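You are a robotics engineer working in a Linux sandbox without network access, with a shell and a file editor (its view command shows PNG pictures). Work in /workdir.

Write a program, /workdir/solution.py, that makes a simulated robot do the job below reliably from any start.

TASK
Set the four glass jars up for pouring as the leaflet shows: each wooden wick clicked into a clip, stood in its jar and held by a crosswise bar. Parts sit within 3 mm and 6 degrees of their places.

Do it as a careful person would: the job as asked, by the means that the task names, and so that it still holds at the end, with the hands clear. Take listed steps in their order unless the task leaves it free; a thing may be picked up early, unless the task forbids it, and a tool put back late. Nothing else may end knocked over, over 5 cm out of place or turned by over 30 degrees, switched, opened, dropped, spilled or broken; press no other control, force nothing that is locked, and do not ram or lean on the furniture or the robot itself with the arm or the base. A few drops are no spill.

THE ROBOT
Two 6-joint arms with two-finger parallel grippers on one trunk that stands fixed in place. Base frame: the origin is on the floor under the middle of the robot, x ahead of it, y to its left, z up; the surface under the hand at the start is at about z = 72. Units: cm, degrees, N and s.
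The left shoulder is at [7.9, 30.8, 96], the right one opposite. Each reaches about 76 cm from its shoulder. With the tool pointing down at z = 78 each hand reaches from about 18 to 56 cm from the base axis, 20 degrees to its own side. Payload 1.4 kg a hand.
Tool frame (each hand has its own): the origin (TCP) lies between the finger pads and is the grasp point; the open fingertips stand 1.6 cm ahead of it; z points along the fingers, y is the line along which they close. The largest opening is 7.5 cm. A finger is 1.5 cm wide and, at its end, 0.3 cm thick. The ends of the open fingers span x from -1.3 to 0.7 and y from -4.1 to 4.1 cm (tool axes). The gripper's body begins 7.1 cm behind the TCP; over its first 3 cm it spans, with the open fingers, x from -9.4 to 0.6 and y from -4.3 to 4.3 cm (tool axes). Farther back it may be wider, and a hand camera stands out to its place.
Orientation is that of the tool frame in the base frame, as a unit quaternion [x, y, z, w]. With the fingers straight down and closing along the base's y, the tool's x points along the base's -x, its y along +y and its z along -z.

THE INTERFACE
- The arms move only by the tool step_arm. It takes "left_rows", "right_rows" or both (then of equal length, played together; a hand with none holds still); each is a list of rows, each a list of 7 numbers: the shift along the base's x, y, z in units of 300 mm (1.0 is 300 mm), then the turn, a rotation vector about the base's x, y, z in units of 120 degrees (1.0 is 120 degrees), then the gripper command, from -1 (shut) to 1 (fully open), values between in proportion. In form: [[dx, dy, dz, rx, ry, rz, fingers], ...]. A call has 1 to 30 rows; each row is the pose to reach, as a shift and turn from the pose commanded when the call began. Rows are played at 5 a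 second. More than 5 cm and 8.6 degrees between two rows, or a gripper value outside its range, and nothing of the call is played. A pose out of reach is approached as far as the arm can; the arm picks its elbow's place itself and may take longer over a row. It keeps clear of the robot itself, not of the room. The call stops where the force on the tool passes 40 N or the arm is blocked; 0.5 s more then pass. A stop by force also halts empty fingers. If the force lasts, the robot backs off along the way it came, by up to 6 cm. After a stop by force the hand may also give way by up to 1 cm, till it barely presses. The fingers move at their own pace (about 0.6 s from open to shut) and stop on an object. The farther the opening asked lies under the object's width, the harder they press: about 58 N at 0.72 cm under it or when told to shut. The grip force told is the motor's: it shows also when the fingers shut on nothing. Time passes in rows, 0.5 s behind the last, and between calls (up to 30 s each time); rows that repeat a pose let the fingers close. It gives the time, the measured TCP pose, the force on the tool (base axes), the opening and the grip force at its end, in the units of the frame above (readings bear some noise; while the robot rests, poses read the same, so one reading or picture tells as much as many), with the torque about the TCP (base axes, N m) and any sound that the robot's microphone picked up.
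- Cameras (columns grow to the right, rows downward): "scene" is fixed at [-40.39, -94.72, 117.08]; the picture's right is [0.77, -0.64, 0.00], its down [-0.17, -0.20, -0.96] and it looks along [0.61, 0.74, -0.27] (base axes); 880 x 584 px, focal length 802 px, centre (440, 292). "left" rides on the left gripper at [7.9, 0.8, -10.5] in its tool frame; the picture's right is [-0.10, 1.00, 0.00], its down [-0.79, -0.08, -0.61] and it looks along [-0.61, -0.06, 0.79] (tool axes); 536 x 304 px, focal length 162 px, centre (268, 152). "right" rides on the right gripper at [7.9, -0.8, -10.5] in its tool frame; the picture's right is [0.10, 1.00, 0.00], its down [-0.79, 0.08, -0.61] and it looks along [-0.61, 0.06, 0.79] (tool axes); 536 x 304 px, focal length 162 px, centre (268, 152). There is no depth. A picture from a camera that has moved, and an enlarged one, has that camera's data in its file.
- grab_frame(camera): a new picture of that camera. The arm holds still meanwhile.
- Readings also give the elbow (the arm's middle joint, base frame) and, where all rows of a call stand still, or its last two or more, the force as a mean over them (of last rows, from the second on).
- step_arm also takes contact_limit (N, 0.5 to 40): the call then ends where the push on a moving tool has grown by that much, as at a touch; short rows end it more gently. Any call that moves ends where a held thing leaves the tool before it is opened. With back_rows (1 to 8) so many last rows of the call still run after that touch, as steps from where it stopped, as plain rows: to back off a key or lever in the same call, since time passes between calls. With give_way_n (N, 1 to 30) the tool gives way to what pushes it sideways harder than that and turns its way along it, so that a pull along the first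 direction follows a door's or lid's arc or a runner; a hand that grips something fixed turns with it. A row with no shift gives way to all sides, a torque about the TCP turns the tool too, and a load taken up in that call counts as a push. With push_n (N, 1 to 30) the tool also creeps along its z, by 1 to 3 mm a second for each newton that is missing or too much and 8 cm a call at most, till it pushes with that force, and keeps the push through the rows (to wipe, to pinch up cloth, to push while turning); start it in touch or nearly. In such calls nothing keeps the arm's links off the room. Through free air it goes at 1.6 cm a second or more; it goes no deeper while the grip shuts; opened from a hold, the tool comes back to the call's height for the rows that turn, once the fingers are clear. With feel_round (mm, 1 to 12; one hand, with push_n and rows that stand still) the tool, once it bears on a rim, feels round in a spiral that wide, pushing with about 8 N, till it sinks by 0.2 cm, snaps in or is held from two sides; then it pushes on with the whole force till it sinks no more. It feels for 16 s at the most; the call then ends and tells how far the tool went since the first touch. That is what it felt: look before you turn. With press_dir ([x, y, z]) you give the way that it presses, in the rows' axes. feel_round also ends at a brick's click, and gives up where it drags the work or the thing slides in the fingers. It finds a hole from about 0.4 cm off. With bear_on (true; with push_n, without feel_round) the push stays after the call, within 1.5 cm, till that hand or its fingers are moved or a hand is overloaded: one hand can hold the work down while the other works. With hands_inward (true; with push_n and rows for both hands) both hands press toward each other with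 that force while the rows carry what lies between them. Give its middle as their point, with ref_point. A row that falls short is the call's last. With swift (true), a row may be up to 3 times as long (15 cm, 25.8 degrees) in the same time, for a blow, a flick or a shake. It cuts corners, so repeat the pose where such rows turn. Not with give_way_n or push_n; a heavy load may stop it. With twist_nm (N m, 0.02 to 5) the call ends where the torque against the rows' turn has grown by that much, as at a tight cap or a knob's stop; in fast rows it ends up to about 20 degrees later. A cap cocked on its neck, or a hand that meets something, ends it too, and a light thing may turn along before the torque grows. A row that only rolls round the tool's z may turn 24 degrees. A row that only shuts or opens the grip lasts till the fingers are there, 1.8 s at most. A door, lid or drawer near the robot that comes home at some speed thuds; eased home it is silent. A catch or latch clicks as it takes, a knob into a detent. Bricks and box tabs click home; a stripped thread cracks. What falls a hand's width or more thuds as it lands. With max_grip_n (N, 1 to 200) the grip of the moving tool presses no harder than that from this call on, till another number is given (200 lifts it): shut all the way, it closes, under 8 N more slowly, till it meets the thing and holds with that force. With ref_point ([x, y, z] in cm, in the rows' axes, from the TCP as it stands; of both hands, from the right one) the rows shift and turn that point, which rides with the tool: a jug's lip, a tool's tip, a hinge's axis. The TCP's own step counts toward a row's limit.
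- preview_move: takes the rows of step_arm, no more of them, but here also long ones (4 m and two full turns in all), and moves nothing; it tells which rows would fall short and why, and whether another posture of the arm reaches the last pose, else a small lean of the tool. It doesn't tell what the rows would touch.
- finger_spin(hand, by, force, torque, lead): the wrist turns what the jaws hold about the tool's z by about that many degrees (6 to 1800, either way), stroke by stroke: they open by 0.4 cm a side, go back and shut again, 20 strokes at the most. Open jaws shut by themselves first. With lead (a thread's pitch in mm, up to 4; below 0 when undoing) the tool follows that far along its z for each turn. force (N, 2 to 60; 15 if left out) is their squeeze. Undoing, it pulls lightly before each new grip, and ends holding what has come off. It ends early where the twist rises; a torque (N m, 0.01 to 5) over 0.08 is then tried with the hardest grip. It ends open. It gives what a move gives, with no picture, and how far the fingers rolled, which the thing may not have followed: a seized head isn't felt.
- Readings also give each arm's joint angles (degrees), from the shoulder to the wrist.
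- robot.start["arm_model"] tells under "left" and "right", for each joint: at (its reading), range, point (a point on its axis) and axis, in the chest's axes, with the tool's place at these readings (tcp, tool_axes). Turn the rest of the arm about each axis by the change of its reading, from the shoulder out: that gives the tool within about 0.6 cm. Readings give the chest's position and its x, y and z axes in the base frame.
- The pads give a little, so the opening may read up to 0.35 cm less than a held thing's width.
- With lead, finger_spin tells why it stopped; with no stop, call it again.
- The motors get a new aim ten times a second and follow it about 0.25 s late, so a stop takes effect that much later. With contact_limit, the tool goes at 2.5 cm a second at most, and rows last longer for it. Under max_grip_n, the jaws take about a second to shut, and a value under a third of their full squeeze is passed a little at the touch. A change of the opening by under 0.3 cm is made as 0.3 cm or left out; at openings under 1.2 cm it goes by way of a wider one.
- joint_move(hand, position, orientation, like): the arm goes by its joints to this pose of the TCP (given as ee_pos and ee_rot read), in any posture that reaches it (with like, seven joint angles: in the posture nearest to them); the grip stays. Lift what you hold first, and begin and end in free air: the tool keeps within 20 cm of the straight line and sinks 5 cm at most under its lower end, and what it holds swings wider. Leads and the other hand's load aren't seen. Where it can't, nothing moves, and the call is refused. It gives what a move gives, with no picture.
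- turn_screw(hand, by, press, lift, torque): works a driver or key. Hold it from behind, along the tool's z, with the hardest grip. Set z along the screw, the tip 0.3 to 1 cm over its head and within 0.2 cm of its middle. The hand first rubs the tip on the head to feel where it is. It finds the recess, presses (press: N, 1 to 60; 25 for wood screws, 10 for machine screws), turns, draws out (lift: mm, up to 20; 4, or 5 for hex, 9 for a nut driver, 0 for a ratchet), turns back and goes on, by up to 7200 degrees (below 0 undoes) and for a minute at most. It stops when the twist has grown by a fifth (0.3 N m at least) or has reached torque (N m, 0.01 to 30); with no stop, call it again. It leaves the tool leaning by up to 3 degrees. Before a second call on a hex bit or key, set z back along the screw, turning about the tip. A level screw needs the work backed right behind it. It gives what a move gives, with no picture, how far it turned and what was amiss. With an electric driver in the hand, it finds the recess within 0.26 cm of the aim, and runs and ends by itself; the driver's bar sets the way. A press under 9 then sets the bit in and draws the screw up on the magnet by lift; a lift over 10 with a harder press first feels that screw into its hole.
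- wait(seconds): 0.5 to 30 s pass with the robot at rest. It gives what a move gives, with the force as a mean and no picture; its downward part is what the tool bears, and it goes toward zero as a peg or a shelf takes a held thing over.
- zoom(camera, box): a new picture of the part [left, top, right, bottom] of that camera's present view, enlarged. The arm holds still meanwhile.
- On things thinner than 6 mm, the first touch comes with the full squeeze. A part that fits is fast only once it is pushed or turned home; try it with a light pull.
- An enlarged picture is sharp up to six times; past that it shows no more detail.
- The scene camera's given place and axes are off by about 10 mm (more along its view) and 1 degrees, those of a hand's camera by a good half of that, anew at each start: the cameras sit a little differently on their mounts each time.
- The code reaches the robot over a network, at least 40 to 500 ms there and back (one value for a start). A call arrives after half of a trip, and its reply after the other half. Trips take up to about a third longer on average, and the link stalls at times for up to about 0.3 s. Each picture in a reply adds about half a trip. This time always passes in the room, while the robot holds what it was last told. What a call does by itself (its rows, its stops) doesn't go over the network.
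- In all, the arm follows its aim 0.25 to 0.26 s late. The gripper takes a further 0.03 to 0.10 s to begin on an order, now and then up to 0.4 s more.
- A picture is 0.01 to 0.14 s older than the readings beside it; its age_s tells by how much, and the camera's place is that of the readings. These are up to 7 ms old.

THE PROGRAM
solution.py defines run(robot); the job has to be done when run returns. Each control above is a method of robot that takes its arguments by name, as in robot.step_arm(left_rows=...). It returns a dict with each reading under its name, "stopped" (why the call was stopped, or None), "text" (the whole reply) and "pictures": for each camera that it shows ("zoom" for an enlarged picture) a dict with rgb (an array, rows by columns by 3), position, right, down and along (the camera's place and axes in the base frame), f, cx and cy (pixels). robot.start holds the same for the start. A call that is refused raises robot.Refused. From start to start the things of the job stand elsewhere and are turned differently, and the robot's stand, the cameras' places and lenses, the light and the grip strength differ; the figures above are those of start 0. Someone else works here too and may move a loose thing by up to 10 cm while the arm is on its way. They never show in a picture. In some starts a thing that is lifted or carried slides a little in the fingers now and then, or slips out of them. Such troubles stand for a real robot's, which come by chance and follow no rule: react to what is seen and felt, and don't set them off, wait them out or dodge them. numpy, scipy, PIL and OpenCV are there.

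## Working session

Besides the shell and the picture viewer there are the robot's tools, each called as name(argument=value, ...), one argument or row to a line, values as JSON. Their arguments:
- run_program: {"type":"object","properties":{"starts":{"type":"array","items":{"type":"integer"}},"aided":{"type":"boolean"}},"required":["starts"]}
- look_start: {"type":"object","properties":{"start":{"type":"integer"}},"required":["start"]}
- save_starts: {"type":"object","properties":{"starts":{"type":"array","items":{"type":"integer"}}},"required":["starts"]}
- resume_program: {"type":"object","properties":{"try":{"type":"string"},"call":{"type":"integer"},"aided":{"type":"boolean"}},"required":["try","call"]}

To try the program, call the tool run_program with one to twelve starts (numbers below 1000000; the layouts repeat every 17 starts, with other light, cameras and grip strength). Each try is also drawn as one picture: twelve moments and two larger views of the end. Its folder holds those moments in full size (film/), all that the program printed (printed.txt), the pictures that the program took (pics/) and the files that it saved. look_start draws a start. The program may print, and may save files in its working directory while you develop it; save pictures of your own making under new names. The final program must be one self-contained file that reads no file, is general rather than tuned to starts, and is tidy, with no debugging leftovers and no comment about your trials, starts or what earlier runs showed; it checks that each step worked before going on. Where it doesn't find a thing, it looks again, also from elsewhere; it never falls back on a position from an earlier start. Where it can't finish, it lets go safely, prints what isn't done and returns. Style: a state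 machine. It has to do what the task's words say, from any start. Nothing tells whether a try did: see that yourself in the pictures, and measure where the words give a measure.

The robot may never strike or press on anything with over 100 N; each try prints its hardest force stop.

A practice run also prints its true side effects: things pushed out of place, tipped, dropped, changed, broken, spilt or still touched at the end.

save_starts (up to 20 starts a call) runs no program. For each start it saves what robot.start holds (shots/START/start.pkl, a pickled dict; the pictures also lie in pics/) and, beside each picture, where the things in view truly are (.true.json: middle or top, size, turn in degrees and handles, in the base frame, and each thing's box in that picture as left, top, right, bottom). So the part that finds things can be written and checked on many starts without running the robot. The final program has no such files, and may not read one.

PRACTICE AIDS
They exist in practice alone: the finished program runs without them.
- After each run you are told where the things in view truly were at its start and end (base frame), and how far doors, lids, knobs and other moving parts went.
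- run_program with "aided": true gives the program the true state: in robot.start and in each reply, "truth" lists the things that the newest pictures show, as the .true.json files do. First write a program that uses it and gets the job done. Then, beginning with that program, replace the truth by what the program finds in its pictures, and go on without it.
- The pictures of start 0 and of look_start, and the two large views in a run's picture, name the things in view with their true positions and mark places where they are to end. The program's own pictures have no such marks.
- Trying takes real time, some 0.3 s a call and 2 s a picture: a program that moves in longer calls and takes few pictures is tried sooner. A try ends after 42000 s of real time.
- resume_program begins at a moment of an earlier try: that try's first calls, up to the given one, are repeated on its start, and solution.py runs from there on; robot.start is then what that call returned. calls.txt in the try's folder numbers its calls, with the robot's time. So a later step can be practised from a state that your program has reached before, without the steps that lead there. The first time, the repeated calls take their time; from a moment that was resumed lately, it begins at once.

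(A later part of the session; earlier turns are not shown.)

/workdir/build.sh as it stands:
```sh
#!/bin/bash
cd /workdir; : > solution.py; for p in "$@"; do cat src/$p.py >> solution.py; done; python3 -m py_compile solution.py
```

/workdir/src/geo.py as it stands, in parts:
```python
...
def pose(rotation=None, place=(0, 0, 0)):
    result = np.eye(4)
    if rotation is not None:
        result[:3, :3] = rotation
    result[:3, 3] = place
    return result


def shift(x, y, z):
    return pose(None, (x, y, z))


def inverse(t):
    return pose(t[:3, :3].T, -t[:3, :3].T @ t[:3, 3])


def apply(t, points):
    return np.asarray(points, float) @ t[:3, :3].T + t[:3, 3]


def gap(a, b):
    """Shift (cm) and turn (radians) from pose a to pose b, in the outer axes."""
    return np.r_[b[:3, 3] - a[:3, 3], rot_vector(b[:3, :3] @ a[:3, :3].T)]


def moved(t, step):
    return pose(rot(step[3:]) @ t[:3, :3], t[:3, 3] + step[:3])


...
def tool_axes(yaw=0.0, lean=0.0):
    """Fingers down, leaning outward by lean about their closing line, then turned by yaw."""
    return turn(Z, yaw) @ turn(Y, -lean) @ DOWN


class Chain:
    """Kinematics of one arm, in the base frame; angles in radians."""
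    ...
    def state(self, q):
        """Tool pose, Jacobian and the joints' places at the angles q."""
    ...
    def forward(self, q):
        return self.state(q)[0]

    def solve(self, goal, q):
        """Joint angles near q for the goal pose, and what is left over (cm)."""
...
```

run_program(
  starts=[7,11],
)

```text
start 7: the program ran to its end; ended at 118 s after 86 calls; force stops 0; side effects: none; picture: runs/005_start7/film.png
truly, at the start (base frame, cm): pouring jig middle [49.4, 11.1, 73.4], turned -90.0 degrees; glass jar middle [41.9, 48.6, 75.8], turned -90.0 degrees; wick clip middle [48.0, -11.4, 73.4], turned 0.0 degrees; centring bar middle [39.1, -9.4, 73.2], turned -86.0 degrees; glass jar middle [43.3, 41.1, 75.8], turned 106.0 degrees; wick clip middle [48.0, -16.8, 73.4], turned 0.0 degrees; centring bar middle [39.7, -16.8, 73.6], turned 0.0 degrees; glass jar middle [51.1, 39.4, 75.8], turned -90.0 degrees; wick clip middle [48.0, -22.2, 73.4], turned 0.0 degrees; centring bar middle [36.8, -24.0, 73.2], turned -5.0 degrees; glass jar middle [51.1, 48.6, 75.8], turned -90.0 degrees; wick clip middle [49.7, -32.3, 72.6], turned -81.0 degrees; centring bar middle [34.9, -31.3, 73.2], turned -145.0 degrees; wooden wick middle [54.0, -11.3, 77.5], turned 0.0 degrees; wooden wick middle [54.0, -16.9, 77.5], turned 0.0 degrees; wooden wick middle [54.0, -22.1, 77.5], turned 0.0 degrees
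truly, at the end (base frame, cm): pouring jig middle [49.4, 11.1, 73.4], turned -90.0 degrees; glass jar middle [41.9, 48.6, 75.8], turned -90.0 degrees; wick clip middle [48.0, -11.4, 73.4], turned 0.0 degrees; centring bar middle [39.1, -9.4, 73.2], turned -86.0 degrees; glass jar middle [43.3, 41.1, 75.8], turned 106.0 degrees; wick clip middle [48.0, -16.8, 73.4], turned 0.0 degrees; centring bar middle [39.7, -16.8, 73.6], turned 0.0 degrees; glass jar middle [51.1, 39.4, 75.8], turned -90.0 degrees; wick clip middle [48.0, -22.2, 73.4], turned 0.0 degrees; centring bar middle [36.8, -24.0, 73.2], turned -5.0 degrees; glass jar middle [51.1, 48.6, 75.8], turned -90.0 degrees; wick clip middle [49.7, -32.3, 72.6], turned -81.0 degrees; centring bar middle [34.9, -31.3, 73.2], turned -145.0 degrees; wooden wick middle [54.0, -11.3, 77.5], turned 0.0 degrees; wooden wick middle [54.0, -16.9, 77.5], turned 0.0 degrees; wooden wick middle [54.0, -22.1, 77.5], turned 0.0 degrees
_ft_torque: [-0.01, 0.1, -0.05]
left_width: 7.51
left_grip_force: 0.1
left_joint angles: [8.3, 19.0, 0.0, 103.6, 45.0, 91.2, 4.9]
left_elbow: [16.5, 28.49, 121.01]
right_ee_pos: [42.09, -19.98, 88.22]
right_ee_rot: [-0.005, 0.992, 0.005, 0.129]
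right_contact_force: [4.8, 1.2, 1.6]
right_ft_torque: [0.01, 0.09, 0.13]
right_width: 7.51
right_grip_force: 0.0
right_joint angles: [15.3, 21.4, 0.0, 100.7, 43.4, 93.3, 14.3]
right_elbow: [17.21, -26.9, 120.6]
chest position: [-0.01, 0.02, 96.0]
chest axes: [[1.0, -0.0001, 0.0], [0.0001, 1.0, 0.0], [0.0, 0.0, 1.0]]
left [  7.94969414  19.18743227 104.46398973  41.49883195  92.0585235
   7.69267584] [8.3, 19.0, 0.0, 103.6, 45.0, 91.2, 4.9]
right hand would fall short: row 2 (row 2: the arm can't take that pose from this posture; short by 14.1 cm and 0.0 degrees; no clear posture reaches the last pose from here)
tact_force: [2.3, -1.6, 2.3]
left_ft_torque: [0.05, -0.08, 0.08]
left_width: 7.51
left_grip_force: 0.0
left_joint angles: [7.0, 19.7, 0.0, 104.5, 40.6, 91.6, 7.2]
left_elbow: [16.79, 28.69, 120.88]
right_ee_pos: [48.38, -11.99, 85.72]
right_ee_rot: [-0.022, 0.972, 0.004, 0.235]
right_contact_force: [-7.3, -1.8, -0.1]
right_ft_torque: [-0.08, 0.04, 0.16]
right_width: 7.51
right_grip_force: 0.1
right_joint angles: [24.8, 32.0, 0.0, 93.1, 29.5, 100.0, 19.9]
right_elbow: [20.5, -23.31, 118.4]
chest position: [-0.01, 0.03, 96.0]
chest axes: [[1.0, 0.0, 0.0], [0.0, 1.0, -0.0001], [0.0, 0.0001, 1.0]]
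right [ 24.48689797  33.05587008  91.55885719  27.65845541 101.95587127
  21.51635119] [24.8, 32.0, 0.0, 93.1, 29.5, 100.0, 19.9]
tact_force: [-8.2, 4.4, 0.1]
left_ft_torque: [0.02, 0.15, -0.11]
left_width: 7.51
left_grip_force: 0.0
left_joint angles: [32.6, 27.2, 0.0, 94.8, 32.9, 102.7, 25.9]
left_elbow: [17.82, 22.39, 119.5]
right_ee_pos: [48.99, -11.98, 85.94]
right_ee_rot: [-0.011, 0.968, 0.002, 0.249]
right_contact_force: [-6.5, -3.3, -0.4]
right_ft_torque: [0.03, 0.11, 0.12]
right_width: 7.51
right_grip_force: 0.2
right_joint angles: [24.8, 32.0, 0.0, 93.0, 28.3, 101.2, 20.9]
right_elbow: [20.5, -23.31, 118.4]
chest position: [-0.01, 0.02, 96.0]
chest axes: [[1.0, -0.0001, 0.0], [0.0001, 1.0, 0.0], [0.0, 0.0, 1.0]]
left [ 31.81448049  28.45682676  93.71925376  31.70551493 105.29214469
  28.25754968] [32.6, 27.2, 0.0, 94.8, 32.9, 102.7, 25.9]
right hand would fall short: row 2 (row 2: the arm can't take that pose from this posture; short by 17.0 cm and 0.0 degrees; no clear posture reaches the last pose from here)

start 11: the program ran to its end; ended at 113 s after 86 calls; force stops 0; side effects: none; picture: runs/005_start11/film.png
truly, at the start (base frame, cm): pouring jig middle [41.3, 17.0, 73.4], turned -83.0 degrees; glass jar middle [36.9, 53.6, 75.8], turned -90.0 degrees; wick clip middle [42.9, -5.3, 73.4], turned 51.0 degrees; centring bar middle [32.9, -6.5, 73.6], turned 1.0 degrees; glass jar middle [36.9, 44.4, 75.8], turned -90.0 degrees; wick clip middle [41.3, -11.7, 73.4], turned 1.0 degrees; centring bar middle [33.0, -11.9, 73.6], turned 1.0 degrees; glass jar middle [46.1, 44.4, 75.8], turned -90.0 degrees; wick clip middle [41.4, -17.1, 73.4], turned 1.0 degrees; centring bar middle [33.1, -17.3, 73.6], turned 1.0 degrees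; glass jar middle [46.1, 53.6, 75.8], turned -90.0 degrees; wick clip middle [41.7, -20.6, 73.4], turned 87.0 degrees; centring bar middle [33.4, -26.8, 73.2], turned -162.0 degrees; wooden wick middle [47.2, -6.0, 77.5], turned 1.0 degrees; wooden wick middle [47.3, -11.6, 77.5], turned 1.0 degrees; wooden wick middle [47.4, -16.8, 77.5], turned 1.0 degrees
truly, at the end (base frame, cm): pouring jig middle [41.3, 17.0, 73.4], turned -83.0 degrees; glass jar middle [36.9, 53.6, 75.8], turned -90.0 degrees; wick clip middle [42.9, -5.3, 73.4], turned 51.0 degrees; centring bar middle [32.9, -6.5, 73.6], turned 1.0 degrees; glass jar middle [36.9, 44.4, 75.8], turned -90.0 degrees; wick clip middle [41.3, -11.7, 73.4], turned 1.0 degrees; centring bar middle [33.0, -11.9, 73.6], turned 1.0 degrees; glass jar middle [46.1, 44.4, 75.8], turned -90.0 degrees; wick clip middle [41.4, -17.1, 73.4], turned 1.0 degrees; centring bar middle [33.1, -17.3, 73.6], turned 1.0 degrees; glass jar middle [46.1, 53.6, 75.8], turned -90.0 degrees; wick clip middle [41.7, -20.6, 73.4], turned 87.0 degrees; centring bar middle [33.4, -26.8, 73.2], turned -162.0 degrees; wooden wick middle [47.2, -6.0, 77.5], turned 1.0 degrees; wooden wick middle [47.3, -11.6, 77.5], turned 1.0 degrees; wooden wick middle [47.4, -16.8, 77.5], turned 1.0 degrees
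t_torque: [-0.01, 0.16, -0.07]
left_width: 7.5
left_grip_force: 0.1
left_joint angles: [8.2, 18.9, 0.0, 103.5, 45.0, 91.0, 4.7]
left_elbow: [16.5, 28.51, 121.01]
right_ee_pos: [41.85, -20.13, 88.34]
right_ee_rot: [-0.004, 0.992, 0.005, 0.127]
right_contact_force: [-0.5, -0.8, 0.9]
right_ft_torque: [0.04, 0.11, 0.11]
right_width: 7.5
right_grip_force: 0.2
right_joint angles: [15.2, 20.9, 0.0, 101.1, 43.6, 93.2, 14.3]
right_elbow: [16.98, -27.0, 120.69]
chest position: [0.01, 0.01, 95.99]
chest axes: [[1.0, -0.0001, 0.0], [0.0001, 1.0, 0.0], [0.0, 0.0, 1.0]]
left [  7.92452622  19.13690407 104.49366609  41.50172675  92.04891692
   7.67183552] [8.2, 18.9, 0.0, 103.5, 45.0, 91.0, 4.7]
right hand would fall short: row 2 (row 2: the arm can't take that pose from this posture; short by 14.1 cm and 0.0 degrees; no clear posture reaches the last pose from here)
_contact_force: [0.9, -1.5, 0.6]
left_ft_torque: [0.04, -0.04, 0.09]
left_width: 7.5
left_grip_force: 0.0
left_joint angles: [6.8, 19.7, 0.0, 104.7, 41.0, 91.2, 7.1]
left_elbow: [16.8, 28.72, 120.89]
right_ee_pos: [48.39, -12.02, 85.8]
right_ee_rot: [-0.022, 0.972, 0.004, 0.233]
right_contact_force: [-7.6, -2.0, -1.0]
right_ft_torque: [-0.09, 0.08, 0.12]
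right_width: 7.5
right_grip_force: 0.0
right_joint angles: [24.7, 32.0, 0.0, 92.9, 29.8, 99.9, 19.9]
right_elbow: [20.49, -23.3, 118.38]
chest position: [0.01, 0.02, 95.99]
chest axes: [[1.0, 0.0, 0.0], [0.0, 1.0, -0.0001], [0.0, 0.0001, 1.0]]
right [ 24.51139063  33.01696482  91.57934934  27.68379739 101.96510079
  21.53777029] [24.7, 32.0, 0.0, 92.9, 29.8, 99.9, 19.9]
contact_force: [-7.6, 3.5, -0.3]
left_ft_torque: [0.05, 0.09, -0.09]
left_width: 7.5
left_grip_force: 0.1
left_joint angles: [32.7, 27.1, 0.0, 94.6, 32.8, 102.7, 25.4]
left_elbow: [17.8, 22.4, 119.5]
right_ee_pos: [49.09, -11.92, 86.1]
right_ee_rot: [-0.013, 0.969, 0.003, 0.249]
right_contact_force: [-6.6, -3.7, 0.0]
right_ft_torque: [-0.02, 0.13, 0.14]
right_width: 7.5
right_grip_force: 0.0
right_joint angles: [24.8, 32.0, 0.0, 92.6, 28.6, 101.0, 20.7]
right_elbow: [20.49, -23.3, 118.38]
chest position: [0.01, -0.0, 95.99]
chest axes: [[1.0, -0.0001, 0.0], [0.0001, 1.0, 0.0], [0.0, 0.0, 1.0]]
left [ 31.80180899  28.39985724  93.7682474   31.69376723 105.28393782
  28.24883147] [32.7, 27.1, 0.0, 94.6, 32.8, 102.7, 25.4]
right hand would fall short: row 2 (row 2: the arm can't take that pose from this posture; short by 17.0 cm and 0.0 degrees; no clear posture reaches the last pose from here)
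```

```bash
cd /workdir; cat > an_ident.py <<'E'
import pickle,sys
exec(open('src/geo.py').read())
np.set_printoptions(precision=2,suppress=True,linewidth=200)
for run in sys.argv[1:]:
    am,ca,cp,log=pickle.load(open(run+'/ident.pkl','rb'))
    st={'arm_model':am,'chest axes':ca,'chest position':cp}
    for s in ('left','right'):
        ch=Chain(st,s); E=[];TAU=[];FK=[];Q=[];C=[]
        for q,r in log:
            qr=np.radians(r[s+'_joint angles'])[ch.USED]
            T,J,_=ch.state(qr)
            Tr=pose(Rotation.from_quat(r[s+'_ee_rot']).as_matrix(), r[s+'_ee_pos'])
            FK.append(gap(T,Tr)*[1,1,1,57.3,57.3,57.3])
            Jm=J.copy();Jm[:3]/=100
            TAU.append(Jm.T@np.r_[r[s+'_mean force'] if s+'_mean force' in r else r[s+'_contact_force'],r[s+'_ft_torque']])
            E.append(q[s]-qr);Q.append(qr);C.append(q[s])
        E=np.array(E);TAU=np.array(TAU);FK=np.array(FK);Q=np.array(Q);C=np.array(C)
        print(run,s,'fk',FK.mean(0),FK.std(0))
        for j in range(6):
            k,b=np.polyfit(E[:,j],TAU[:,j],1)
            dq=np.r_[0,np.diff(Q[:,j])]*57.3; e=E[:,j]*57.3
            ok=np.arange(len(dq))%40!=0
            up=ok&(dq>.35);dn=ok&(dq<-.35)
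            print(j,'k %.1f b %.2f res %.3f'%(k,b,np.std(TAU[:,j]-k*E[:,j]-b)),'up %.2f±%.2f dn %.2f±%.2f n %d %d'%(e[up].mean(),e[up].std(),e[dn].mean(),e[dn].std(),up.sum(),dn.sum()),'max',e.max().round(2),e.min().round(2))
E
python3 an_ident.py runs/005_start7 runs/005_start11 2>&1 | grep -v Warn
```

```text
  print(j,'k %.1f b %.2f res %.3f'%(k,b,np.std(TAU[:,j]-k*E[:,j]-b)),'up %.2f±%.2f dn %.2f±%.2f n %d %d'%(e[up].mean(),e[up].std(),e[dn].mean(),e[dn].std(),up.sum(),dn.sum()),'max',e.max().round(2),e.min().round(2))
  ret = ret.dtype.type(ret / rcount)
  ret = _var(a, axis=axis, dtype=dtype, out=out, ddof=ddof,
  arrmean = um.true_divide(arrmean, div, out=arrmean,
  ret = ret.dtype.type(ret / rcount)
runs/005_start7 left fk [-0.01 -0.01 -0.01  0.02  0.03  0.01] [0.02 0.02 0.03 0.06 0.06 0.06]
0 k -50.3 b 0.03 res 0.162 up 0.41±0.10 dn -0.35±0.07 n 20 20 max 0.65 -0.48
1 k -12.5 b 0.08 res 0.685 up 1.16±0.09 dn nan±nan n 3 0 max 1.29 -2.03
2 k -101.8 b -0.01 res 0.607 up 0.72±0.16 dn -1.09±0.17 n 5 6 max 1.02 -1.45
3 k -6.0 b 0.03 res 0.854 up 0.83±0.17 dn -1.00±0.22 n 16 19 max 1.2 -1.59
4 k -3.9 b -0.01 res 0.139 up 0.95±0.17 dn -0.75±0.13 n 22 23 max 1.29 -0.95
5 k -7.5 b 0.01 res 0.077 up 0.79±0.09 dn -0.67±0.11 n 25 22 max 0.95 -0.84
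runs/005_start7 right fk [ 0.02 -0.01 -0.01 -0.   -0.    0.01] [0.02 0.03 0.03 0.05 0.06 0.06]
0 k -45.9 b -0.05 res 0.160 up 0.32±0.11 dn -0.29±0.14 n 21 24 max 0.54 -0.48
1 k -8.8 b 0.19 res 0.765 up 1.22±0.08 dn -1.50±0.06 n 3 2 max 1.33 -1.56
2 k -109.7 b -0.17 res 0.683 up 0.66±0.24 dn -1.02±0.20 n 6 5 max 1.02 -1.56
3 k -8.0 b 0.15 res 0.970 up 0.68±0.21 dn -0.83±0.21 n 18 18 max 1.11 -1.27
4 k -5.1 b 0.02 res 0.125 up 0.84±0.18 dn -0.73±0.13 n 22 18 max 1.18 -0.98
5 k -7.2 b -0.02 res 0.074 up 0.83±0.13 dn -0.83±0.13 n 20 28 max 1.06 -1.1
runs/005_start11 left fk [-0.01  0.    0.02 -0.01 -0.02  0.02] [0.03 0.02 0.03 0.06 0.06 0.05]
0 k -47.5 b -0.01 res 0.149 up 0.31±0.10 dn -0.31±0.10 n 20 23 max 0.47 -0.5
1 k -13.8 b 0.13 res 0.688 up 1.14±0.08 dn nan±nan n 4 0 max 1.25 -1.89
2 k -104.9 b 0.08 res 0.554 up 0.71±0.18 dn -0.91±0.21 n 9 9 max 1.21 -1.23
3 k -6.2 b 0.12 res 0.825 up 0.88±0.17 dn -0.99±0.17 n 20 17 max 1.26 -1.44
4 k -3.8 b -0.01 res 0.113 up 0.78±0.14 dn -0.60±0.13 n 25 28 max 1.1 -0.8
5 k -7.8 b -0.01 res 0.069 up 0.83±0.13 dn -0.77±0.13 n 25 22 max 1.13 -1.01
runs/005_start11 right fk [ 0.    0.01  0.02  0.01 -0.02  0.  ] [0.02 0.03 0.03 0.06 0.06 0.05]
0 k -46.6 b -0.01 res 0.137 up 0.28±0.11 dn -0.27±0.11 n 22 24 max 0.49 -0.52
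1 k -16.7 b 0.15 res 0.812 up 1.21±0.11 dn -1.64±0.06 n 5 2 max 1.45 -1.7
2 k -107.5 b -0.02 res 0.643 up 0.68±0.27 dn -0.90±0.16 n 8 7 max 1.03 -1.52
3 k -7.5 b 0.19 res 0.930 up 0.80±0.23 dn -0.92±0.22 n 18 17 max 1.14 -1.22
4 k -5.1 b 0.00 res 0.106 up 0.85±0.16 dn -0.71±0.10 n 21 18 max 1.13 -0.98
5 k -7.2 b -0.02 res 0.077 up 0.80±0.12 dn -0.80±0.15 n 20 24 max 1.09 -1.08
```

```bash
cd /workdir; cat > an_ident2.py <<'E'
import pickle,sys
exec(open('src/geo.py').read())
from scipy.optimize import least_squares
np.set_printoptions(precision=2,suppress=True,linewidth=200)
D=[]
for run in sys.argv[1:]:
    am,ca,cp,log=pickle.load(open(run+'/ident.pkl','rb'))
    st={'arm_model':am,'chest axes':ca,'chest position':cp}
    for s in ('left','right'):
        ch=Chain(st,s)
        for q,r in log:
            qr=np.radians(r[s+'_joint angles'])[ch.USED]
            Tr=pose(Rotation.from_quat(r[s+'_ee_rot']).as_matrix(), r[s+'_ee_pos'])
            T,J,_=ch.state(qr)
            Jm=J.copy();Jm[:3]/=100
            D.append((Jm,q[s]-qr,np.r_[r[s+'_contact_force'],r[s+'_ft_torque']]))
def pred(p,J,e):
    K=p[:6];lam=p[6];w=np.array([1,1,1,p[7],p[7],p[7]])
    Jw=J*w[:,None]
    return -w*np.linalg.solve(Jw@Jw.T+lam**2*np.eye(6),Jw@(K*e))
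def res(p): return np.concatenate([(pred(p,J,e)-w)*[1,1,1,20,20,20] for J,e,w in D])
o=least_squares(res,[80,80,80,40,10,10,0.05,1.0]); print(o.x, res(o.x).reshape(-1,6).std(0), np.array([d[2] for d in D]).std(0))
def pred(p,J,e):
    w=-np.linalg.solve(J.T,p[:6]*e); w[3:]*=p[6]; return w
o=least_squares(res,[80,80,80,40,10,10,1.0]); print(o.x, res(o.x).reshape(-1,6).std(0))
def pred(p,J,e):
    t=p[:6]*e; F=np.linalg.lstsq(J[:3].T,t,rcond=None)[0]; M=np.linalg.lstsq(J[3:].T,t-J[:3].T@F,rcond=None)[0]; return -np.r_[F,M*p[6]]
o=least_squares(res,[80,80,80,40,10,10,1.0]); print(o.x, res(o.x).reshape(-1,6).std(0))
E
python3 an_ident2.py runs/005_start7 runs/005_start11 2>&1 | grep -v Warn
```

```text
[ 42.09  60.69 208.26  48.78  36.15  35.02   0.26  -0.12] [2.14 1.15 0.65 0.65 1.05 0.68] [3.55 1.71 1.66 0.08 0.08 0.08]
[35.95 42.25 40.48 15.02 58.97 22.58  0.06] [1.39 1.08 0.79 1.08 1.56 1.11]
[ 53.16  47.64 131.35   8.91  39.27  63.93   0.14] [1.69 1.05 1.29 0.84 1.62 0.75]
```

```bash
cd /workdir
cat > src/t_move.py <<'E'

import pickle,time
def run(robot):
    rng=np.random.default_rng(1)
    log=[]
    S=('left','right')
    ch={s:Chain(robot.start,s) for s in S}
    def rd(r,s): return pose(Rotation.from_quat(r[s+'_ee_rot']).as_matrix(), r[s+'_ee_pos'])
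    def joints(r,s):
        q=np.radians(r[s+'_joint angles'])[ch[s].USED]
        T,J,_=ch[s].state(q)
        w=np.array([1/.012]*3+[1/.0008]*3)
        A=np.vstack([J*w[:,None],np.eye(6)/.0006]); b=np.r_[gap(T,rd(r,s))*w,np.zeros(6)]
        return q+np.linalg.lstsq(A,b,rcond=None)[0]
    r=robot.start
    cq={s:ch[s].home.copy() for s in S}; cmd={s:ch[s].forward(cq[s]) for s in S}
    def play(paths):
        args={}
        for s in S:
            rows=[]
            for q in paths[s]:
                T=ch[s].forward(q); g=gap(cmd[s],T)
                rows.append(list(g[:3]/30)+list(np.degrees(g[3:])/120)+[1])
            args[s+'_rows']=rows; cmd[s]=T; cq[s]=q
        return robot.step_arm(**args)
    D=np.radians([.33,1.35,.85,.9,.8,.8])
    base={'right':pose(tool_axes(0,20),(48,-18,88)),'left':pose(tool_axes(0,15),(46,20,88))}
    q0={s:ch[s].solve(base[s],cq[s])[0] for s in S}
    r=play({s:[cq[s]+(q0[s]-cq[s])*a for a in np.linspace(0.05,1,16)] for s in S})
    for mode in ('ff1','ff3','dither1','dither2'):
      for k in range(10 if mode[0]=='d' else 24):
        size=[1.5,0.5,0.2,0.1][k%4]
        qa={s:joints(r,s) for s in S}; qb={}
        for s in S:
            T=ch[s].forward(qa[s]); 
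            d=rng.normal(size=3)*size+ (0.5*(base[s][:3,3]-T[:3,3]) if k%4==0 else 0)
            qb[s]=ch[s].solve(pose(base[s][:3,:3] if k%4==0 else T[:3,:3],T[:3,3]+d),qa[s])[0]
        paths={}
        for s in S:
            dq=qb[s]-qa[s]; f=D*np.sign(dq)*(np.abs(dq)>0.0005)
            if mode=='ff1': paths[s]=[qa[s]+f*.8,qa[s]+dq*.6+f,qb[s]+f,qb[s]+f,qb[s]]
            if mode=='ff3': paths[s]=[qa[s]+f*.8,qa[s]+dq*.6+f,qb[s]+f,qb[s]+f,qb[s]+f,qb[s]+f,qb[s]]
            if mode=='dither1': paths[s]=[qa[s]+dq*.5,qb[s]]+[qb[s]+D*a*(-1)**i for i,a in enumerate(np.r_[1,np.linspace(1.7,0.7,12),0])]
            if mode=='dither2': paths[s]=[qa[s]+dq*.5,qb[s]]+[qb[s]+D*a*(-1)**(i//2) for i,a in enumerate(np.r_[np.linspace(1.3,0.7,16),0])]
        t=time.time(); r=play(paths)
        for s in S: log.append((mode,s,size,qa[s],qb[s],joints(r,s),gap(ch[s].forward(qb[s]),rd(r,s)),time.time()-t,r['clock']))
    pickle.dump(log,open('move.pkl','wb'))
    for i in range(2):
        t=time.time(); p=robot.grab_frame(camera='right'); t1=time.time(); p=robot.zoom(camera='right',box=[200,50,334,126]); t2=time.time()
        print(round(t1-t,2),round(t2-t1,2),list(p.keys()),p['clock'] if 'clock' in p else None)
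E
./build.sh geo t_move
cat > an_move.py <<'E'
import pickle,sys,numpy as np
np.set_printoptions(precision=2,suppress=True,linewidth=200)
L=sum((pickle.load(open(r+'/move.pkl','rb')) for r in sys.argv[1:]),[])
for mode in dict.fromkeys(l[0] for l in L):
  for size in (1.5,.5,.2,.1):
    l=[x for x in L if x[0]==mode and x[2]==size]
    e=np.degrees([x[5]-x[4] for x in l]); sg=np.sign([x[4]-x[3] for x in l]); g=np.array([x[6][:3] for x in l])
    print(mode,size,'bias',e.mean(0),'over',(e*sg).mean(0),'sd',e.std(0),'xyz mean',g.mean(0),'sd',g.std(0))
E
```

```text
(no output)
```

run_program(
  starts=[7],
)

```text
start 7: the program crashed; ended at 92 s after 50 calls; force stops 0; side effects: none; picture: runs/006_start7/film.png
truly, at the start (base frame, cm): pouring jig middle [49.4, 11.1, 73.4], turned -90.0 degrees; glass jar middle [41.9, 48.6, 75.8], turned -90.0 degrees; wick clip middle [48.0, -11.4, 73.4], turned 0.0 degrees; centring bar middle [39.1, -9.4, 73.2], turned -86.0 degrees; glass jar middle [43.3, 41.1, 75.8], turned 106.0 degrees; wick clip middle [48.0, -16.8, 73.4], turned 0.0 degrees; centring bar middle [39.7, -16.8, 73.6], turned 0.0 degrees; glass jar middle [51.1, 39.4, 75.8], turned -90.0 degrees; wick clip middle [48.0, -22.2, 73.4], turned 0.0 degrees; centring bar middle [36.8, -24.0, 73.2], turned -5.0 degrees; glass jar middle [51.1, 48.6, 75.8], turned -90.0 degrees; wick clip middle [49.7, -32.3, 72.6], turned -81.0 degrees; centring bar middle [34.9, -31.3, 73.2], turned -145.0 degrees; wooden wick middle [54.0, -11.3, 77.5], turned 0.0 degrees; wooden wick middle [54.0, -16.9, 77.5], turned 0.0 degrees; wooden wick middle [54.0, -22.1, 77.5], turned 0.0 degrees
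truly, at the end (base frame, cm): pouring jig middle [49.4, 11.1, 73.4], turned -90.0 degrees; glass jar middle [41.9, 48.6, 75.8], turned -90.0 degrees; wick clip middle [48.0, -11.4, 73.4], turned 0.0 degrees; centring bar middle [39.1, -9.4, 73.2], turned -86.0 degrees; glass jar middle [43.3, 41.1, 75.8], turned 106.0 degrees; wick clip middle [48.0, -16.8, 73.4], turned 0.0 degrees; centring bar middle [39.7, -16.8, 73.6], turned 0.0 degrees; glass jar middle [51.1, 39.4, 75.8], turned -90.0 degrees; wick clip middle [48.0, -22.2, 73.4], turned 0.0 degrees; centring bar middle [36.8, -24.0, 73.2], turned -5.0 degrees; glass jar middle [51.1, 48.6, 75.8], turned -90.0 degrees; wick clip middle [49.7, -32.3, 72.6], turned -81.0 degrees; centring bar middle [34.9, -31.3, 73.2], turned -145.0 degrees; wooden wick middle [54.0, -11.3, 77.5], turned 0.0 degrees; wooden wick middle [54.0, -16.9, 77.5], turned 0.0 degrees; wooden wick middle [54.0, -22.1, 77.5], turned 0.0 degrees
Traceback (most recent call last):
  File "solution.py", line 163, in run
    t=time.time(); r=play(paths)
                     ~~~~^^^^^^^
  File "solution.py", line 143, in play
    return robot.step_arm(**args)
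           ~~~~~~~~~~~~~~^^^^^^^^
Refused: row 5 steps farther than a row can; nothing moved
```

```bash
cd /workdir; python3 an_move.py runs/006_start7
```

```text
Traceback (most recent call last):
  File "/workdir/an_move.py", line 3, in <module>
    L=sum((pickle.load(open(r+'/move.pkl','rb')) for r in sys.argv[1:]),[])
  File "/workdir/an_move.py", line 3, in <genexpr>
    L=sum((pickle.load(open(r+'/move.pkl','rb')) for r in sys.argv[1:]),[])
                       ~~~~^^^^^^^^^^^^^^^^^^^^
FileNotFoundError: [Errno 2] No such file or directory: 'runs/006_start7/move.pkl'
```

```bash
cd /workdir; sed -i 's/qb\[s\]+D\*a\*/qb[s]+D*[1,1,-1,1,1,1]*a*/g' src/t_move.py; ./build.sh geo t_move
```

```text
(no output)
```

run_program(
  starts=[7],
)

```text
start 7: the program ran to its end; ended at 175 s after 73 calls; force stops 0; side effects: none; picture: runs/007_start7/film.png
truly, at the start (base frame, cm): pouring jig middle [49.4, 11.1, 73.4], turned -90.0 degrees; glass jar middle [41.9, 48.6, 75.8], turned -90.0 degrees; wick clip middle [48.0, -11.4, 73.4], turned 0.0 degrees; centring bar middle [39.1, -9.4, 73.2], turned -86.0 degrees; glass jar middle [43.3, 41.1, 75.8], turned 106.0 degrees; wick clip middle [48.0, -16.8, 73.4], turned 0.0 degrees; centring bar middle [39.7, -16.8, 73.6], turned 0.0 degrees; glass jar middle [51.1, 39.4, 75.8], turned -90.0 degrees; wick clip middle [48.0, -22.2, 73.4], turned 0.0 degrees; centring bar middle [36.8, -24.0, 73.2], turned -5.0 degrees; glass jar middle [51.1, 48.6, 75.8], turned -90.0 degrees; wick clip middle [49.7, -32.3, 72.6], turned -81.0 degrees; centring bar middle [34.9, -31.3, 73.2], turned -145.0 degrees; wooden wick middle [54.0, -11.3, 77.5], turned 0.0 degrees; wooden wick middle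 [54.0, -16.9, 77.5], turned 0.0 degrees; wooden wick middle [54.0, -22.1, 77.5], turned 0.0 degrees
truly, at the end (base frame, cm): pouring jig middle [49.4, 11.1, 73.4], turned -90.0 degrees; glass jar middle [41.9, 48.6, 75.8], turned -90.0 degrees; wick clip middle [48.0, -11.4, 73.4], turned 0.0 degrees; centring bar middle [39.1, -9.4, 73.2], turned -86.0 degrees; glass jar middle [43.3, 41.1, 75.8], turned 106.0 degrees; wick clip middle [48.0, -16.8, 73.4], turned 0.0 degrees; centring bar middle [39.7, -16.8, 73.6], turned 0.0 degrees; glass jar middle [51.1, 39.4, 75.8], turned -90.0 degrees; wick clip middle [48.0, -22.2, 73.4], turned 0.0 degrees; centring bar middle [36.8, -24.0, 73.2], turned -5.0 degrees; glass jar middle [51.1, 48.6, 75.8], turned -90.0 degrees; wick clip middle [49.7, -32.3, 72.6], turned -81.0 degrees; centring bar middle [34.9, -31.3, 73.2], turned -145.0 degrees; wooden wick middle [54.0, -11.3, 77.5], turned 0.0 degrees; wooden wick middle [54.0, -16.9, 77.5], turned 0.0 degrees; wooden wick middle [54.0, -22.1, 77.5], turned 0.0 degrees
0.77 0.54 ['stopped', 'text', '4.00 times; it has an f, cx and cy of its own', 'pictures'] None
0.57 0.5 ['stopped', 'text', '4.00 times; it has an f, cx and cy of its own', 'pictures'] None
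```

```bash
cd /workdir; python3 an_move.py runs/007_start7
```

```text
ff1 1.5 bias [ 0.    0.16  0.17  0.07 -0.11 -0.08] over [-0.03 -0.16 -0.2  -0.12 -0.19 -0.18] sd [0.13 0.23 0.33 0.22 0.22 0.22] xyz mean [-0.15  0.02 -0.19] sd [0.16 0.12 0.09]
ff1 0.5 bias [0.06 0.25 0.13 0.03 0.01 0.08] over [-0.11 -0.27 -0.25 -0.15 -0.03 -0.14] sd [0.14 0.31 0.28 0.24 0.08 0.16] xyz mean [-0.13  0.04 -0.24] sd [0.11 0.09 0.22]
ff1 0.2 bias [ 0.06  0.07  0.17 -0.    0.03  0.01] over [-0.05 -0.14 -0.13  0.07 -0.03 -0.04] sd [0.08 0.19 0.27 0.19 0.04 0.13] xyz mean [-0.11  0.02 -0.13] sd [0.12 0.07 0.13]
ff1 0.1 bias [-0.   -0.05  0.14 -0.03 -0.02 -0.01] over [-0.04 -0.08  0.01  0.12 -0.02 -0.07] sd [0.07 0.09 0.12 0.22 0.04 0.11] xyz mean [-0.06 -0.01 -0.03] sd [0.09 0.05 0.08]
ff3 1.5 bias [ 0.05  0.27  0.21 -0.14 -0.1  -0.  ] over [-0.09 -0.24 -0.14  0.02 -0.09  0.01] sd [0.09 0.22 0.22 0.2  0.09 0.09] xyz mean [-0.12  0.02 -0.28] sd [0.08 0.06 0.15]
ff3 0.5 bias [0.05 0.18 0.15 0.07 0.   0.03] over [-0.11 -0.21 -0.02  0.07 -0.07 -0.11] sd [0.12 0.28 0.21 0.2  0.13 0.15] xyz mean [-0.15  0.01 -0.2 ] sd [0.08 0.08 0.15]
ff3 0.2 bias [ 0.02 -0.    0.05  0.1  -0.02  0.01] over [-0.05 -0.14 -0.27 -0.05 -0.04 -0.03] sd [0.09 0.2  0.29 0.15 0.07 0.12] xyz mean [-0.07  0.02 -0.03] sd [0.12 0.06 0.09]
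ff3 0.1 bias [ 0.01 -0.04  0.07 -0.01  0.01 -0.  ] over [-0.02 -0.08 -0.08  0.07 -0.01 -0.01] sd [0.1  0.13 0.19 0.23 0.04 0.11] xyz mean [-0.02  0.02 -0.  ] sd [0.08 0.08 0.07]
dither1 1.5 bias [0.19 0.35 0.35 0.02 0.24 0.27] over [-0.22 -0.67 -0.33 -0.31 -0.26 -0.33] sd [0.14 0.61 0.33 0.35 0.19 0.21] xyz mean [-0.28  0.03 -0.39] sd [0.12 0.1  0.36]
dither1 0.5 bias [0.1  0.1  0.15 0.12 0.01 0.04] over [-0.19 -0.74 -0.3  -0.23 -0.11 -0.22] sd [0.18 0.76 0.39 0.23 0.12 0.24] xyz mean [-0.17  0.01 -0.12] sd [0.06 0.12 0.36]
dither1 0.2 bias [ 0.01  0.13 -0.16  0.15 -0.   -0.06] over [-0.06 -0.18 -0.17 -0.14 -0.02 -0.13] sd [0.08 0.14 0.13 0.08 0.03 0.13] xyz mean [ 0.01  0.   -0.03] sd [0.06 0.06 0.12]
dither1 0.1 bias [-0.01 -0.06  0.23 -0.1  -0.03  0.  ] over [ 0.01 -0.18 -0.41 -0.19  0.   -0.06] sd [0.05 0.17 0.34 0.16 0.03 0.08] xyz mean [-0.07  0.   -0.06] sd [0.09 0.05 0.06]
dither2 1.5 bias [ 0.09  0.16  0.21 -0.03  0.03  0.07] over [-0.09  0.07 -0.11 -0.02 -0.08 -0.1 ] sd [0.1  0.22 0.14 0.07 0.11 0.12] xyz mean [-0.14 -0.01 -0.2 ] sd [0.07 0.07 0.1 ]
dither2 0.5 bias [0.12 0.28 0.15 0.01 0.03 0.05] over [-0.08 -0.09 -0.03 -0.07 -0.04 -0.09] sd [0.09 0.15 0.07 0.08 0.06 0.11] xyz mean [-0.15 -0.03 -0.25] sd [0.05 0.06 0.09]
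dither2 0.2 bias [0.09 0.15 0.16 0.11 0.04 0.08] over [ 0.02 -0.12 -0.12 -0.06  0.07  0.05] sd [0.04 0.16 0.09 0.08 0.06 0.02] xyz mean [-0.16 -0.04 -0.18] sd [0.07 0.03 0.11]
dither2 0.1 bias [ 0.    0.24  0.08 -0.01 -0.    0.06] over [ 0.01  0.24 -0.15 -0.01  0.05 -0.02] sd [0.04 0.03 0.14 0.04 0.06 0.05] xyz mean [-0.08 -0.03 -0.19] sd [0.08 0.03 0.08]
```

```bash
cd /workdir
cat > src/arm.py <<'E'


class Arm:
    """One arm. Its soft joints stick, so every move is led by the joints' friction."""
    FRICTION = np.radians([0.38, 1.5, 0.95, 0.95, 0.86, 0.9])
    SAG = np.radians([0.0, 0.22, 0.17, 0.0, 0.0, 0.0])
    LEAST = np.radians([0.03, 0.05, 0.05, 0.05, 0.05, 0.1])
    FULL = 7.5

    def __init__(self, robot, side):
        self.robot, self.side = robot, side
        self.chain = Chain(robot.start, side)
        self.read(robot.start)
        self.aim_q = self.q - self.SAG
        self.opening = self.FULL

    def read(self, reply):
        side = self.side
        seen = pose(Rotation.from_quat(reply[side + "_ee_rot"]).as_matrix(), reply[side + "_ee_pos"])
        q = np.radians(reply[side + "_joint angles"])[Chain.USED]
        tool, jacobian, _ = self.chain.state(q)
        weight = np.array([1 / 0.012] * 3 + [1 / 0.0008] * 3)
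        a = np.vstack([jacobian * weight[:, None], np.eye(6) / 0.0006])
        self.q = q + np.linalg.lstsq(a, np.r_[gap(tool, seen) * weight, np.zeros(6)], rcond=None)[0]
        self.tool = self.chain.forward(self.q)
        self.width = reply[side + "_width"]
        self.force = np.array(reply.get(side + "_mean force", reply[side + "_contact_force"]), float)
        self.reply = reply

    def play(self, aims, openings=None, **options):
        """Play a list of joint aims, one a row. False if the robot stopped on the way."""
        if openings is None:
            openings = [self.opening] * len(aims)
        steps, last_q, last = [], self.aim_q, self.chain.forward(self.aim_q)
        for q, opening in zip(aims, openings):
            step = gap(last, self.chain.forward(q))
            parts = int(max(np.linalg.norm(step[:3]) / 4.4, np.linalg.norm(step[3:]) / 0.13)) + 1
            for part in range(1, parts + 1):
                between = last_q + (q - last_q) * part / parts
                last = self.chain.forward(between)
                steps.append((between, last, opening))
            last_q = q
        self.heard = ""
        for first in range(0, len(steps), 30):
            origin, rows = self.chain.forward(self.aim_q), []
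            for q, goal, opening in steps[first:first + 30]:
                step = gap(origin, goal)
                grip = np.clip(2 * opening / self.FULL - 1, -1, 1)
                rows.append([float(v) for v in np.r_[step[:3] / 30, np.degrees(step[3:]) / 120, grip]])
            reply = self.robot.step_arm(**{self.side + "_rows": rows}, **options)
            self.read(reply)
            self.heard += reply["text"]
            self.aim_q, self.opening = q, opening
            if reply["stopped"]:
                self.aim_q = self.q - self.SAG
                return False
        return True

    def line(self, goals, speed):
        """Joint angles, one set a row, along straight lines through the goals."""
        path, q, start = [], self.q, self.tool
        for goal in goals:
            step = gap(start, goal)
            length = max(np.linalg.norm(step[:3]), np.linalg.norm(step[3:]) * 22)
            count = max(2, math.ceil(length / speed * 5 * 1.3))
            for i in range(1, count + 1):
                s = i / count
                s = 0.5 * s + 0.5 * s * s * (3 - 2 * s)
                q = self.chain.solve(moved(start, step * s), q)[0]
                path.append(q)
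            start = goal
        return path

    def lead(self, path):
        """The aims that make the sticking joints follow a path, and leave them slack at its end."""
        path = np.array([self.q] + list(path))
        push, aims, mark = np.zeros(6), [], path[0].copy()
        for i in range(1, len(path)):
            ahead = path[min(i + 1, len(path) - 1)] - mark
            going = np.abs(ahead) > self.LEAST
            push = np.where(going, np.sign(ahead), push)
            mark = np.where(going, path[i], mark)
            if i == 1:
                aims.append(path[0] + 0.8 * push * self.FRICTION - self.SAG)
            aims.append(path[i] + push * self.FRICTION - self.SAG)
        return aims + [aims[-1], path[-1] - self.SAG]

    def go(self, *goals, speed=16.0, **options):
        return self.play(self.lead(self.line(goals, speed)), **options)

    def grip(self, opening, rows=4, **options):
        return self.play([self.aim_q] * rows, [opening] * rows, **options)
E
cat > src/view.py <<'E'


class View:
    """A picture with its camera; the camera's axes are right, down and along."""

    def __init__(self, picture):
        self.rgb = np.asarray(picture["rgb"])
        axes = np.array([picture["right"], picture["down"], picture["along"]], float).T
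        self.told = pose(Rotation.from_matrix(axes).as_matrix(), picture["position"])
        self.f, self.centre = picture["f"], np.array([picture["cx"], picture["cy"]], float) - 0.5
        self.size = np.array(self.rgb.shape[1::-1])

    def project(self, points):
        """Pixels of points given in the camera's axes."""
        points = np.asarray(points, float)
        return points[..., :2] / np.maximum(points[..., 2:], 1e-3) * self.f + self.centre

    def rays(self, pixels):
        flat = (np.asarray(pixels, float) - self.centre) / self.f
        return np.concatenate([flat, np.ones(flat.shape[:-1] + (1,))], -1)
E
cat > src/t_pics.py <<'E'

import pickle
def run(robot):
    th=robot.start['truth']
    get=lambda n:[t for t in th if t['name']==n]
    R=Arm(robot,'right');L=Arm(robot,'left')
    mount={a.side:inverse(a.tool)@View(robot.start['pictures'][a.side]).told for a in (R,L)}
    LOG={}
    def snap(a,name,point=None,zoom=1,cam=None):
        cam=cam or a.side
        if point is None: p=robot.grab_frame(camera=cam)['pictures'][cam]
        else:
            if cam=='scene': v=View(robot.start['pictures']['scene']); c=v.told
            else: v=View(robot.start['pictures'][cam]); c=a.tool@mount[cam]
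            u=v.project(apply(inverse(c),point)); h=v.size/zoom/2
            u=np.clip(u,h,v.size-h)
            p=robot.zoom(camera=cam,box=[float(x) for x in np.r_[u-h,u+h]])['pictures']['zoom']
        LOG[name]=dict(pic=p,tool=a.tool,q=a.q,width=a.width)
        cv2.imwrite(name+'.png',p['rgb'][:,:,::-1])
    clip=np.array(get('wick clip')[1]['centre']); bar=np.array(get('centring bar')[1]['centre']); wick=np.array(get('wooden wick')[1]['centre'])
    jig=np.array(get('pouring jig')[0]['centre']); jar=np.array(get('glass jar')[0]['centre'])
    R.go(pose(tool_axes(0,0),(bar[0]-3,bar[1]-3,97))); snap(R,'surveyR'); snap(R,'surveyR2',bar+[4,-3,0],2)
    for w in (7.5,4,2,0):
        R.grip(w,6); snap(R,'fing%d'%w,R.tool[:3,3],2); snap(R,'fingz%d'%w,R.tool[:3,3],5)
    R.grip(4.5)
    R.go(pose(tool_axes(0,0),bar+[0,0,6])); snap(R,'bar_w'); snap(R,'bar',bar,3)
    R.go(pose(tool_axes(0,15),clip+[0,0,12])); snap(R,'clip_w'); snap(R,'clip',clip,6)
    R.go(pose(tool_axes(0,20),wick+[-2,0,9])); snap(R,'wick_w'); snap(R,'wick',wick+[0,0,2],3)
    R.go(pose(tool_axes(0,20),wick+[0,0,4.6]),speed=6); snap(R,'wick1_w'); snap(R,'wick1',wick+[0,0,2],3);snap(R,'wick1s',wick+[0,0,4],6,'scene')
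    R.grip(0,8); print(R.width); snap(R,'wick2',wick+[0,0,2],3);snap(R,'wick2s',wick+[0,0,4],6,'scene')
    R.go(shift(0,0,5)@R.tool,speed=6); snap(R,'wick3',wick+[0,0,7],3)
    R.go(pose(tool_axes(0,20),clip+[0,0,12]),speed=6); snap(R,'wick4',clip+[0,0,5],3);snap(R,'wick4z',clip+[0,0,2],6);snap(R,'wick4s',clip+[0,0,4],6,'scene')
    L.go(pose(tool_axes(0,0),(jar[0],jar[1]-4,96))); snap(L,'surveyL'); snap(L,'surveyL2',jar+[4,-4,0],2)
    L.go(pose(tool_axes(0,0),jar+[0,0,8])); snap(L,'jar_w'); snap(L,'jar',jar,2.5)
    L.go(pose(tool_axes(0,0),jar+[0,-10,15]))
    for i,(p,y,l) in enumerate([((-9,8,21),0,0),((-3,8,12),0,10),((0,12,10),0,15),((0,4,10),0,15),((0,-4,12),0,25),((-3,8,12),30,10),((-3,8,12),-30,10),((-3,8,12),0,10),((-3,7,12),0,10),((-3,8,12),0,10),((-3,9,12),0,10),((-3,8,12),0,10),((-2,8,12),0,10),((-3,8,12),0,10),((-4,8,12),0,10),((-3,8,12),0,10)]):
        L.go(pose(tool_axes(y,l),jig+p)); snap(L,'jig%d'%i)
    snap(L,'jigz',jig+[0,11,0],3)
    pickle.dump(dict(log=LOG,truth=th,mount=mount,start={k:robot.start[k] for k in ('arm_model','chest axes','chest position')}),open('log.pkl','wb'))
E
./build.sh geo arm view t_pics
cat > mont.py <<'E'
import sys,cv2,numpy as np,os
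# mont.py dir cols name...
d,cols=sys.argv[1],int(sys.argv[2]); ims=[]
for n in sys.argv[3:]:
    p=[q for q in (f'{d}/{n}.png',f'{d}/{n}.jpg',f'{d}/{n}') if os.path.exists(q)][0]
    im=cv2.imread(p)
    if im.shape[0]!=304: im=cv2.resize(im,(round(im.shape[1]*304/im.shape[0]),304),interpolation=cv2.INTER_AREA)
    t=np.zeros((304,536,3),np.uint8); t[:,:min(536,im.shape[1])]=im[:,:536]
    cv2.putText(t,n[-30:],(4,14),0,0.5,(0,255,255),1); ims.append(t)
while len(ims)%cols: ims.append(np.zeros_like(ims[0]))
cv2.imwrite('/workdir/v/m.jpg',np.vstack([np.hstack(ims[i:i+cols]) for i in range(0,len(ims),cols)]),[1,92])
E
```

```text
(no output)
```

run_program(
  starts=[7],
  aided=true,
)

```text
start 7: the program ran to its end; ended at 77 s after 78 calls; force stops 0; side effects: wick bar3 on the floor; wood wick1 is still touched; picture: runs/008_start7/film.png
truly, at the start (base frame, cm): pouring jig middle [49.4, 11.1, 73.4], turned -90.0 degrees; glass jar middle [41.9, 48.6, 75.8], turned -90.0 degrees; wick clip middle [48.0, -11.4, 73.4], turned 0.0 degrees; centring bar middle [39.1, -9.4, 73.2], turned -86.0 degrees; glass jar middle [43.3, 41.1, 75.8], turned 106.0 degrees; wick clip middle [48.0, -16.8, 73.4], turned 0.0 degrees; centring bar middle [39.7, -16.8, 73.6], turned 0.0 degrees; glass jar middle [51.1, 39.4, 75.8], turned -90.0 degrees; wick clip middle [48.0, -22.2, 73.4], turned 0.0 degrees; centring bar middle [36.8, -24.0, 73.2], turned -5.0 degrees; glass jar middle [51.1, 48.6, 75.8], turned -90.0 degrees; wick clip middle [49.7, -32.3, 72.6], turned -81.0 degrees; centring bar middle [34.9, -31.3, 73.2], turned -145.0 degrees; wooden wick middle [54.0, -11.3, 77.5], turned 0.0 degrees; wooden wick middle [54.0, -16.9,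 77.5], turned 0.0 degrees; wooden wick middle [54.0, -22.1, 77.5], turned 0.0 degrees
truly, at the end (base frame, cm): pouring jig middle [49.4, 11.1, 73.4], turned -90.0 degrees; glass jar middle [41.9, 48.6, 75.8], turned -90.0 degrees; wick clip middle [41.9, -12.4, 74.8], turned 2.0 degrees; centring bar middle [33.0, -10.5, 73.8], turned -86.0 degrees; glass jar middle [43.3, 41.1, 75.8], turned 106.0 degrees; wick clip middle [42.1, -17.8, 74.7], turned 2.0 degrees; centring bar middle [33.9, -18.2, 74.2], turned 2.0 degrees; glass jar middle [51.1, 39.4, 75.8], turned -90.0 degrees; wick clip middle [42.4, -23.2, 74.6], turned 2.0 degrees; centring bar middle [31.0, -25.0, 73.5], turned -13.0 degrees; glass jar middle [51.1, 48.6, 75.8], turned -90.0 degrees; wick clip middle [49.6, -32.5, 72.6], turned -82.0 degrees; wooden wick middle [47.6, -12.4, 79.4], turned 2.0 degrees; wooden wick middle [48.0, -17.5, 79.6], turned 2.0 degrees; wooden wick middle [48.1, -23.2, 79.2], turned 2.0 degrees; wooden wick middle [48.3, -28.6, 79.1], turned 2.0 degrees
0.03
```

```bash
cd /workdir; python3 mont.py runs/008_start7 3 surveyR surveyR2 fing7 fing2 fing0 fingz0 bar_w bar clip wick_w wick wick1 wick2 wick4 wick4z
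```

```text
(no output)
```

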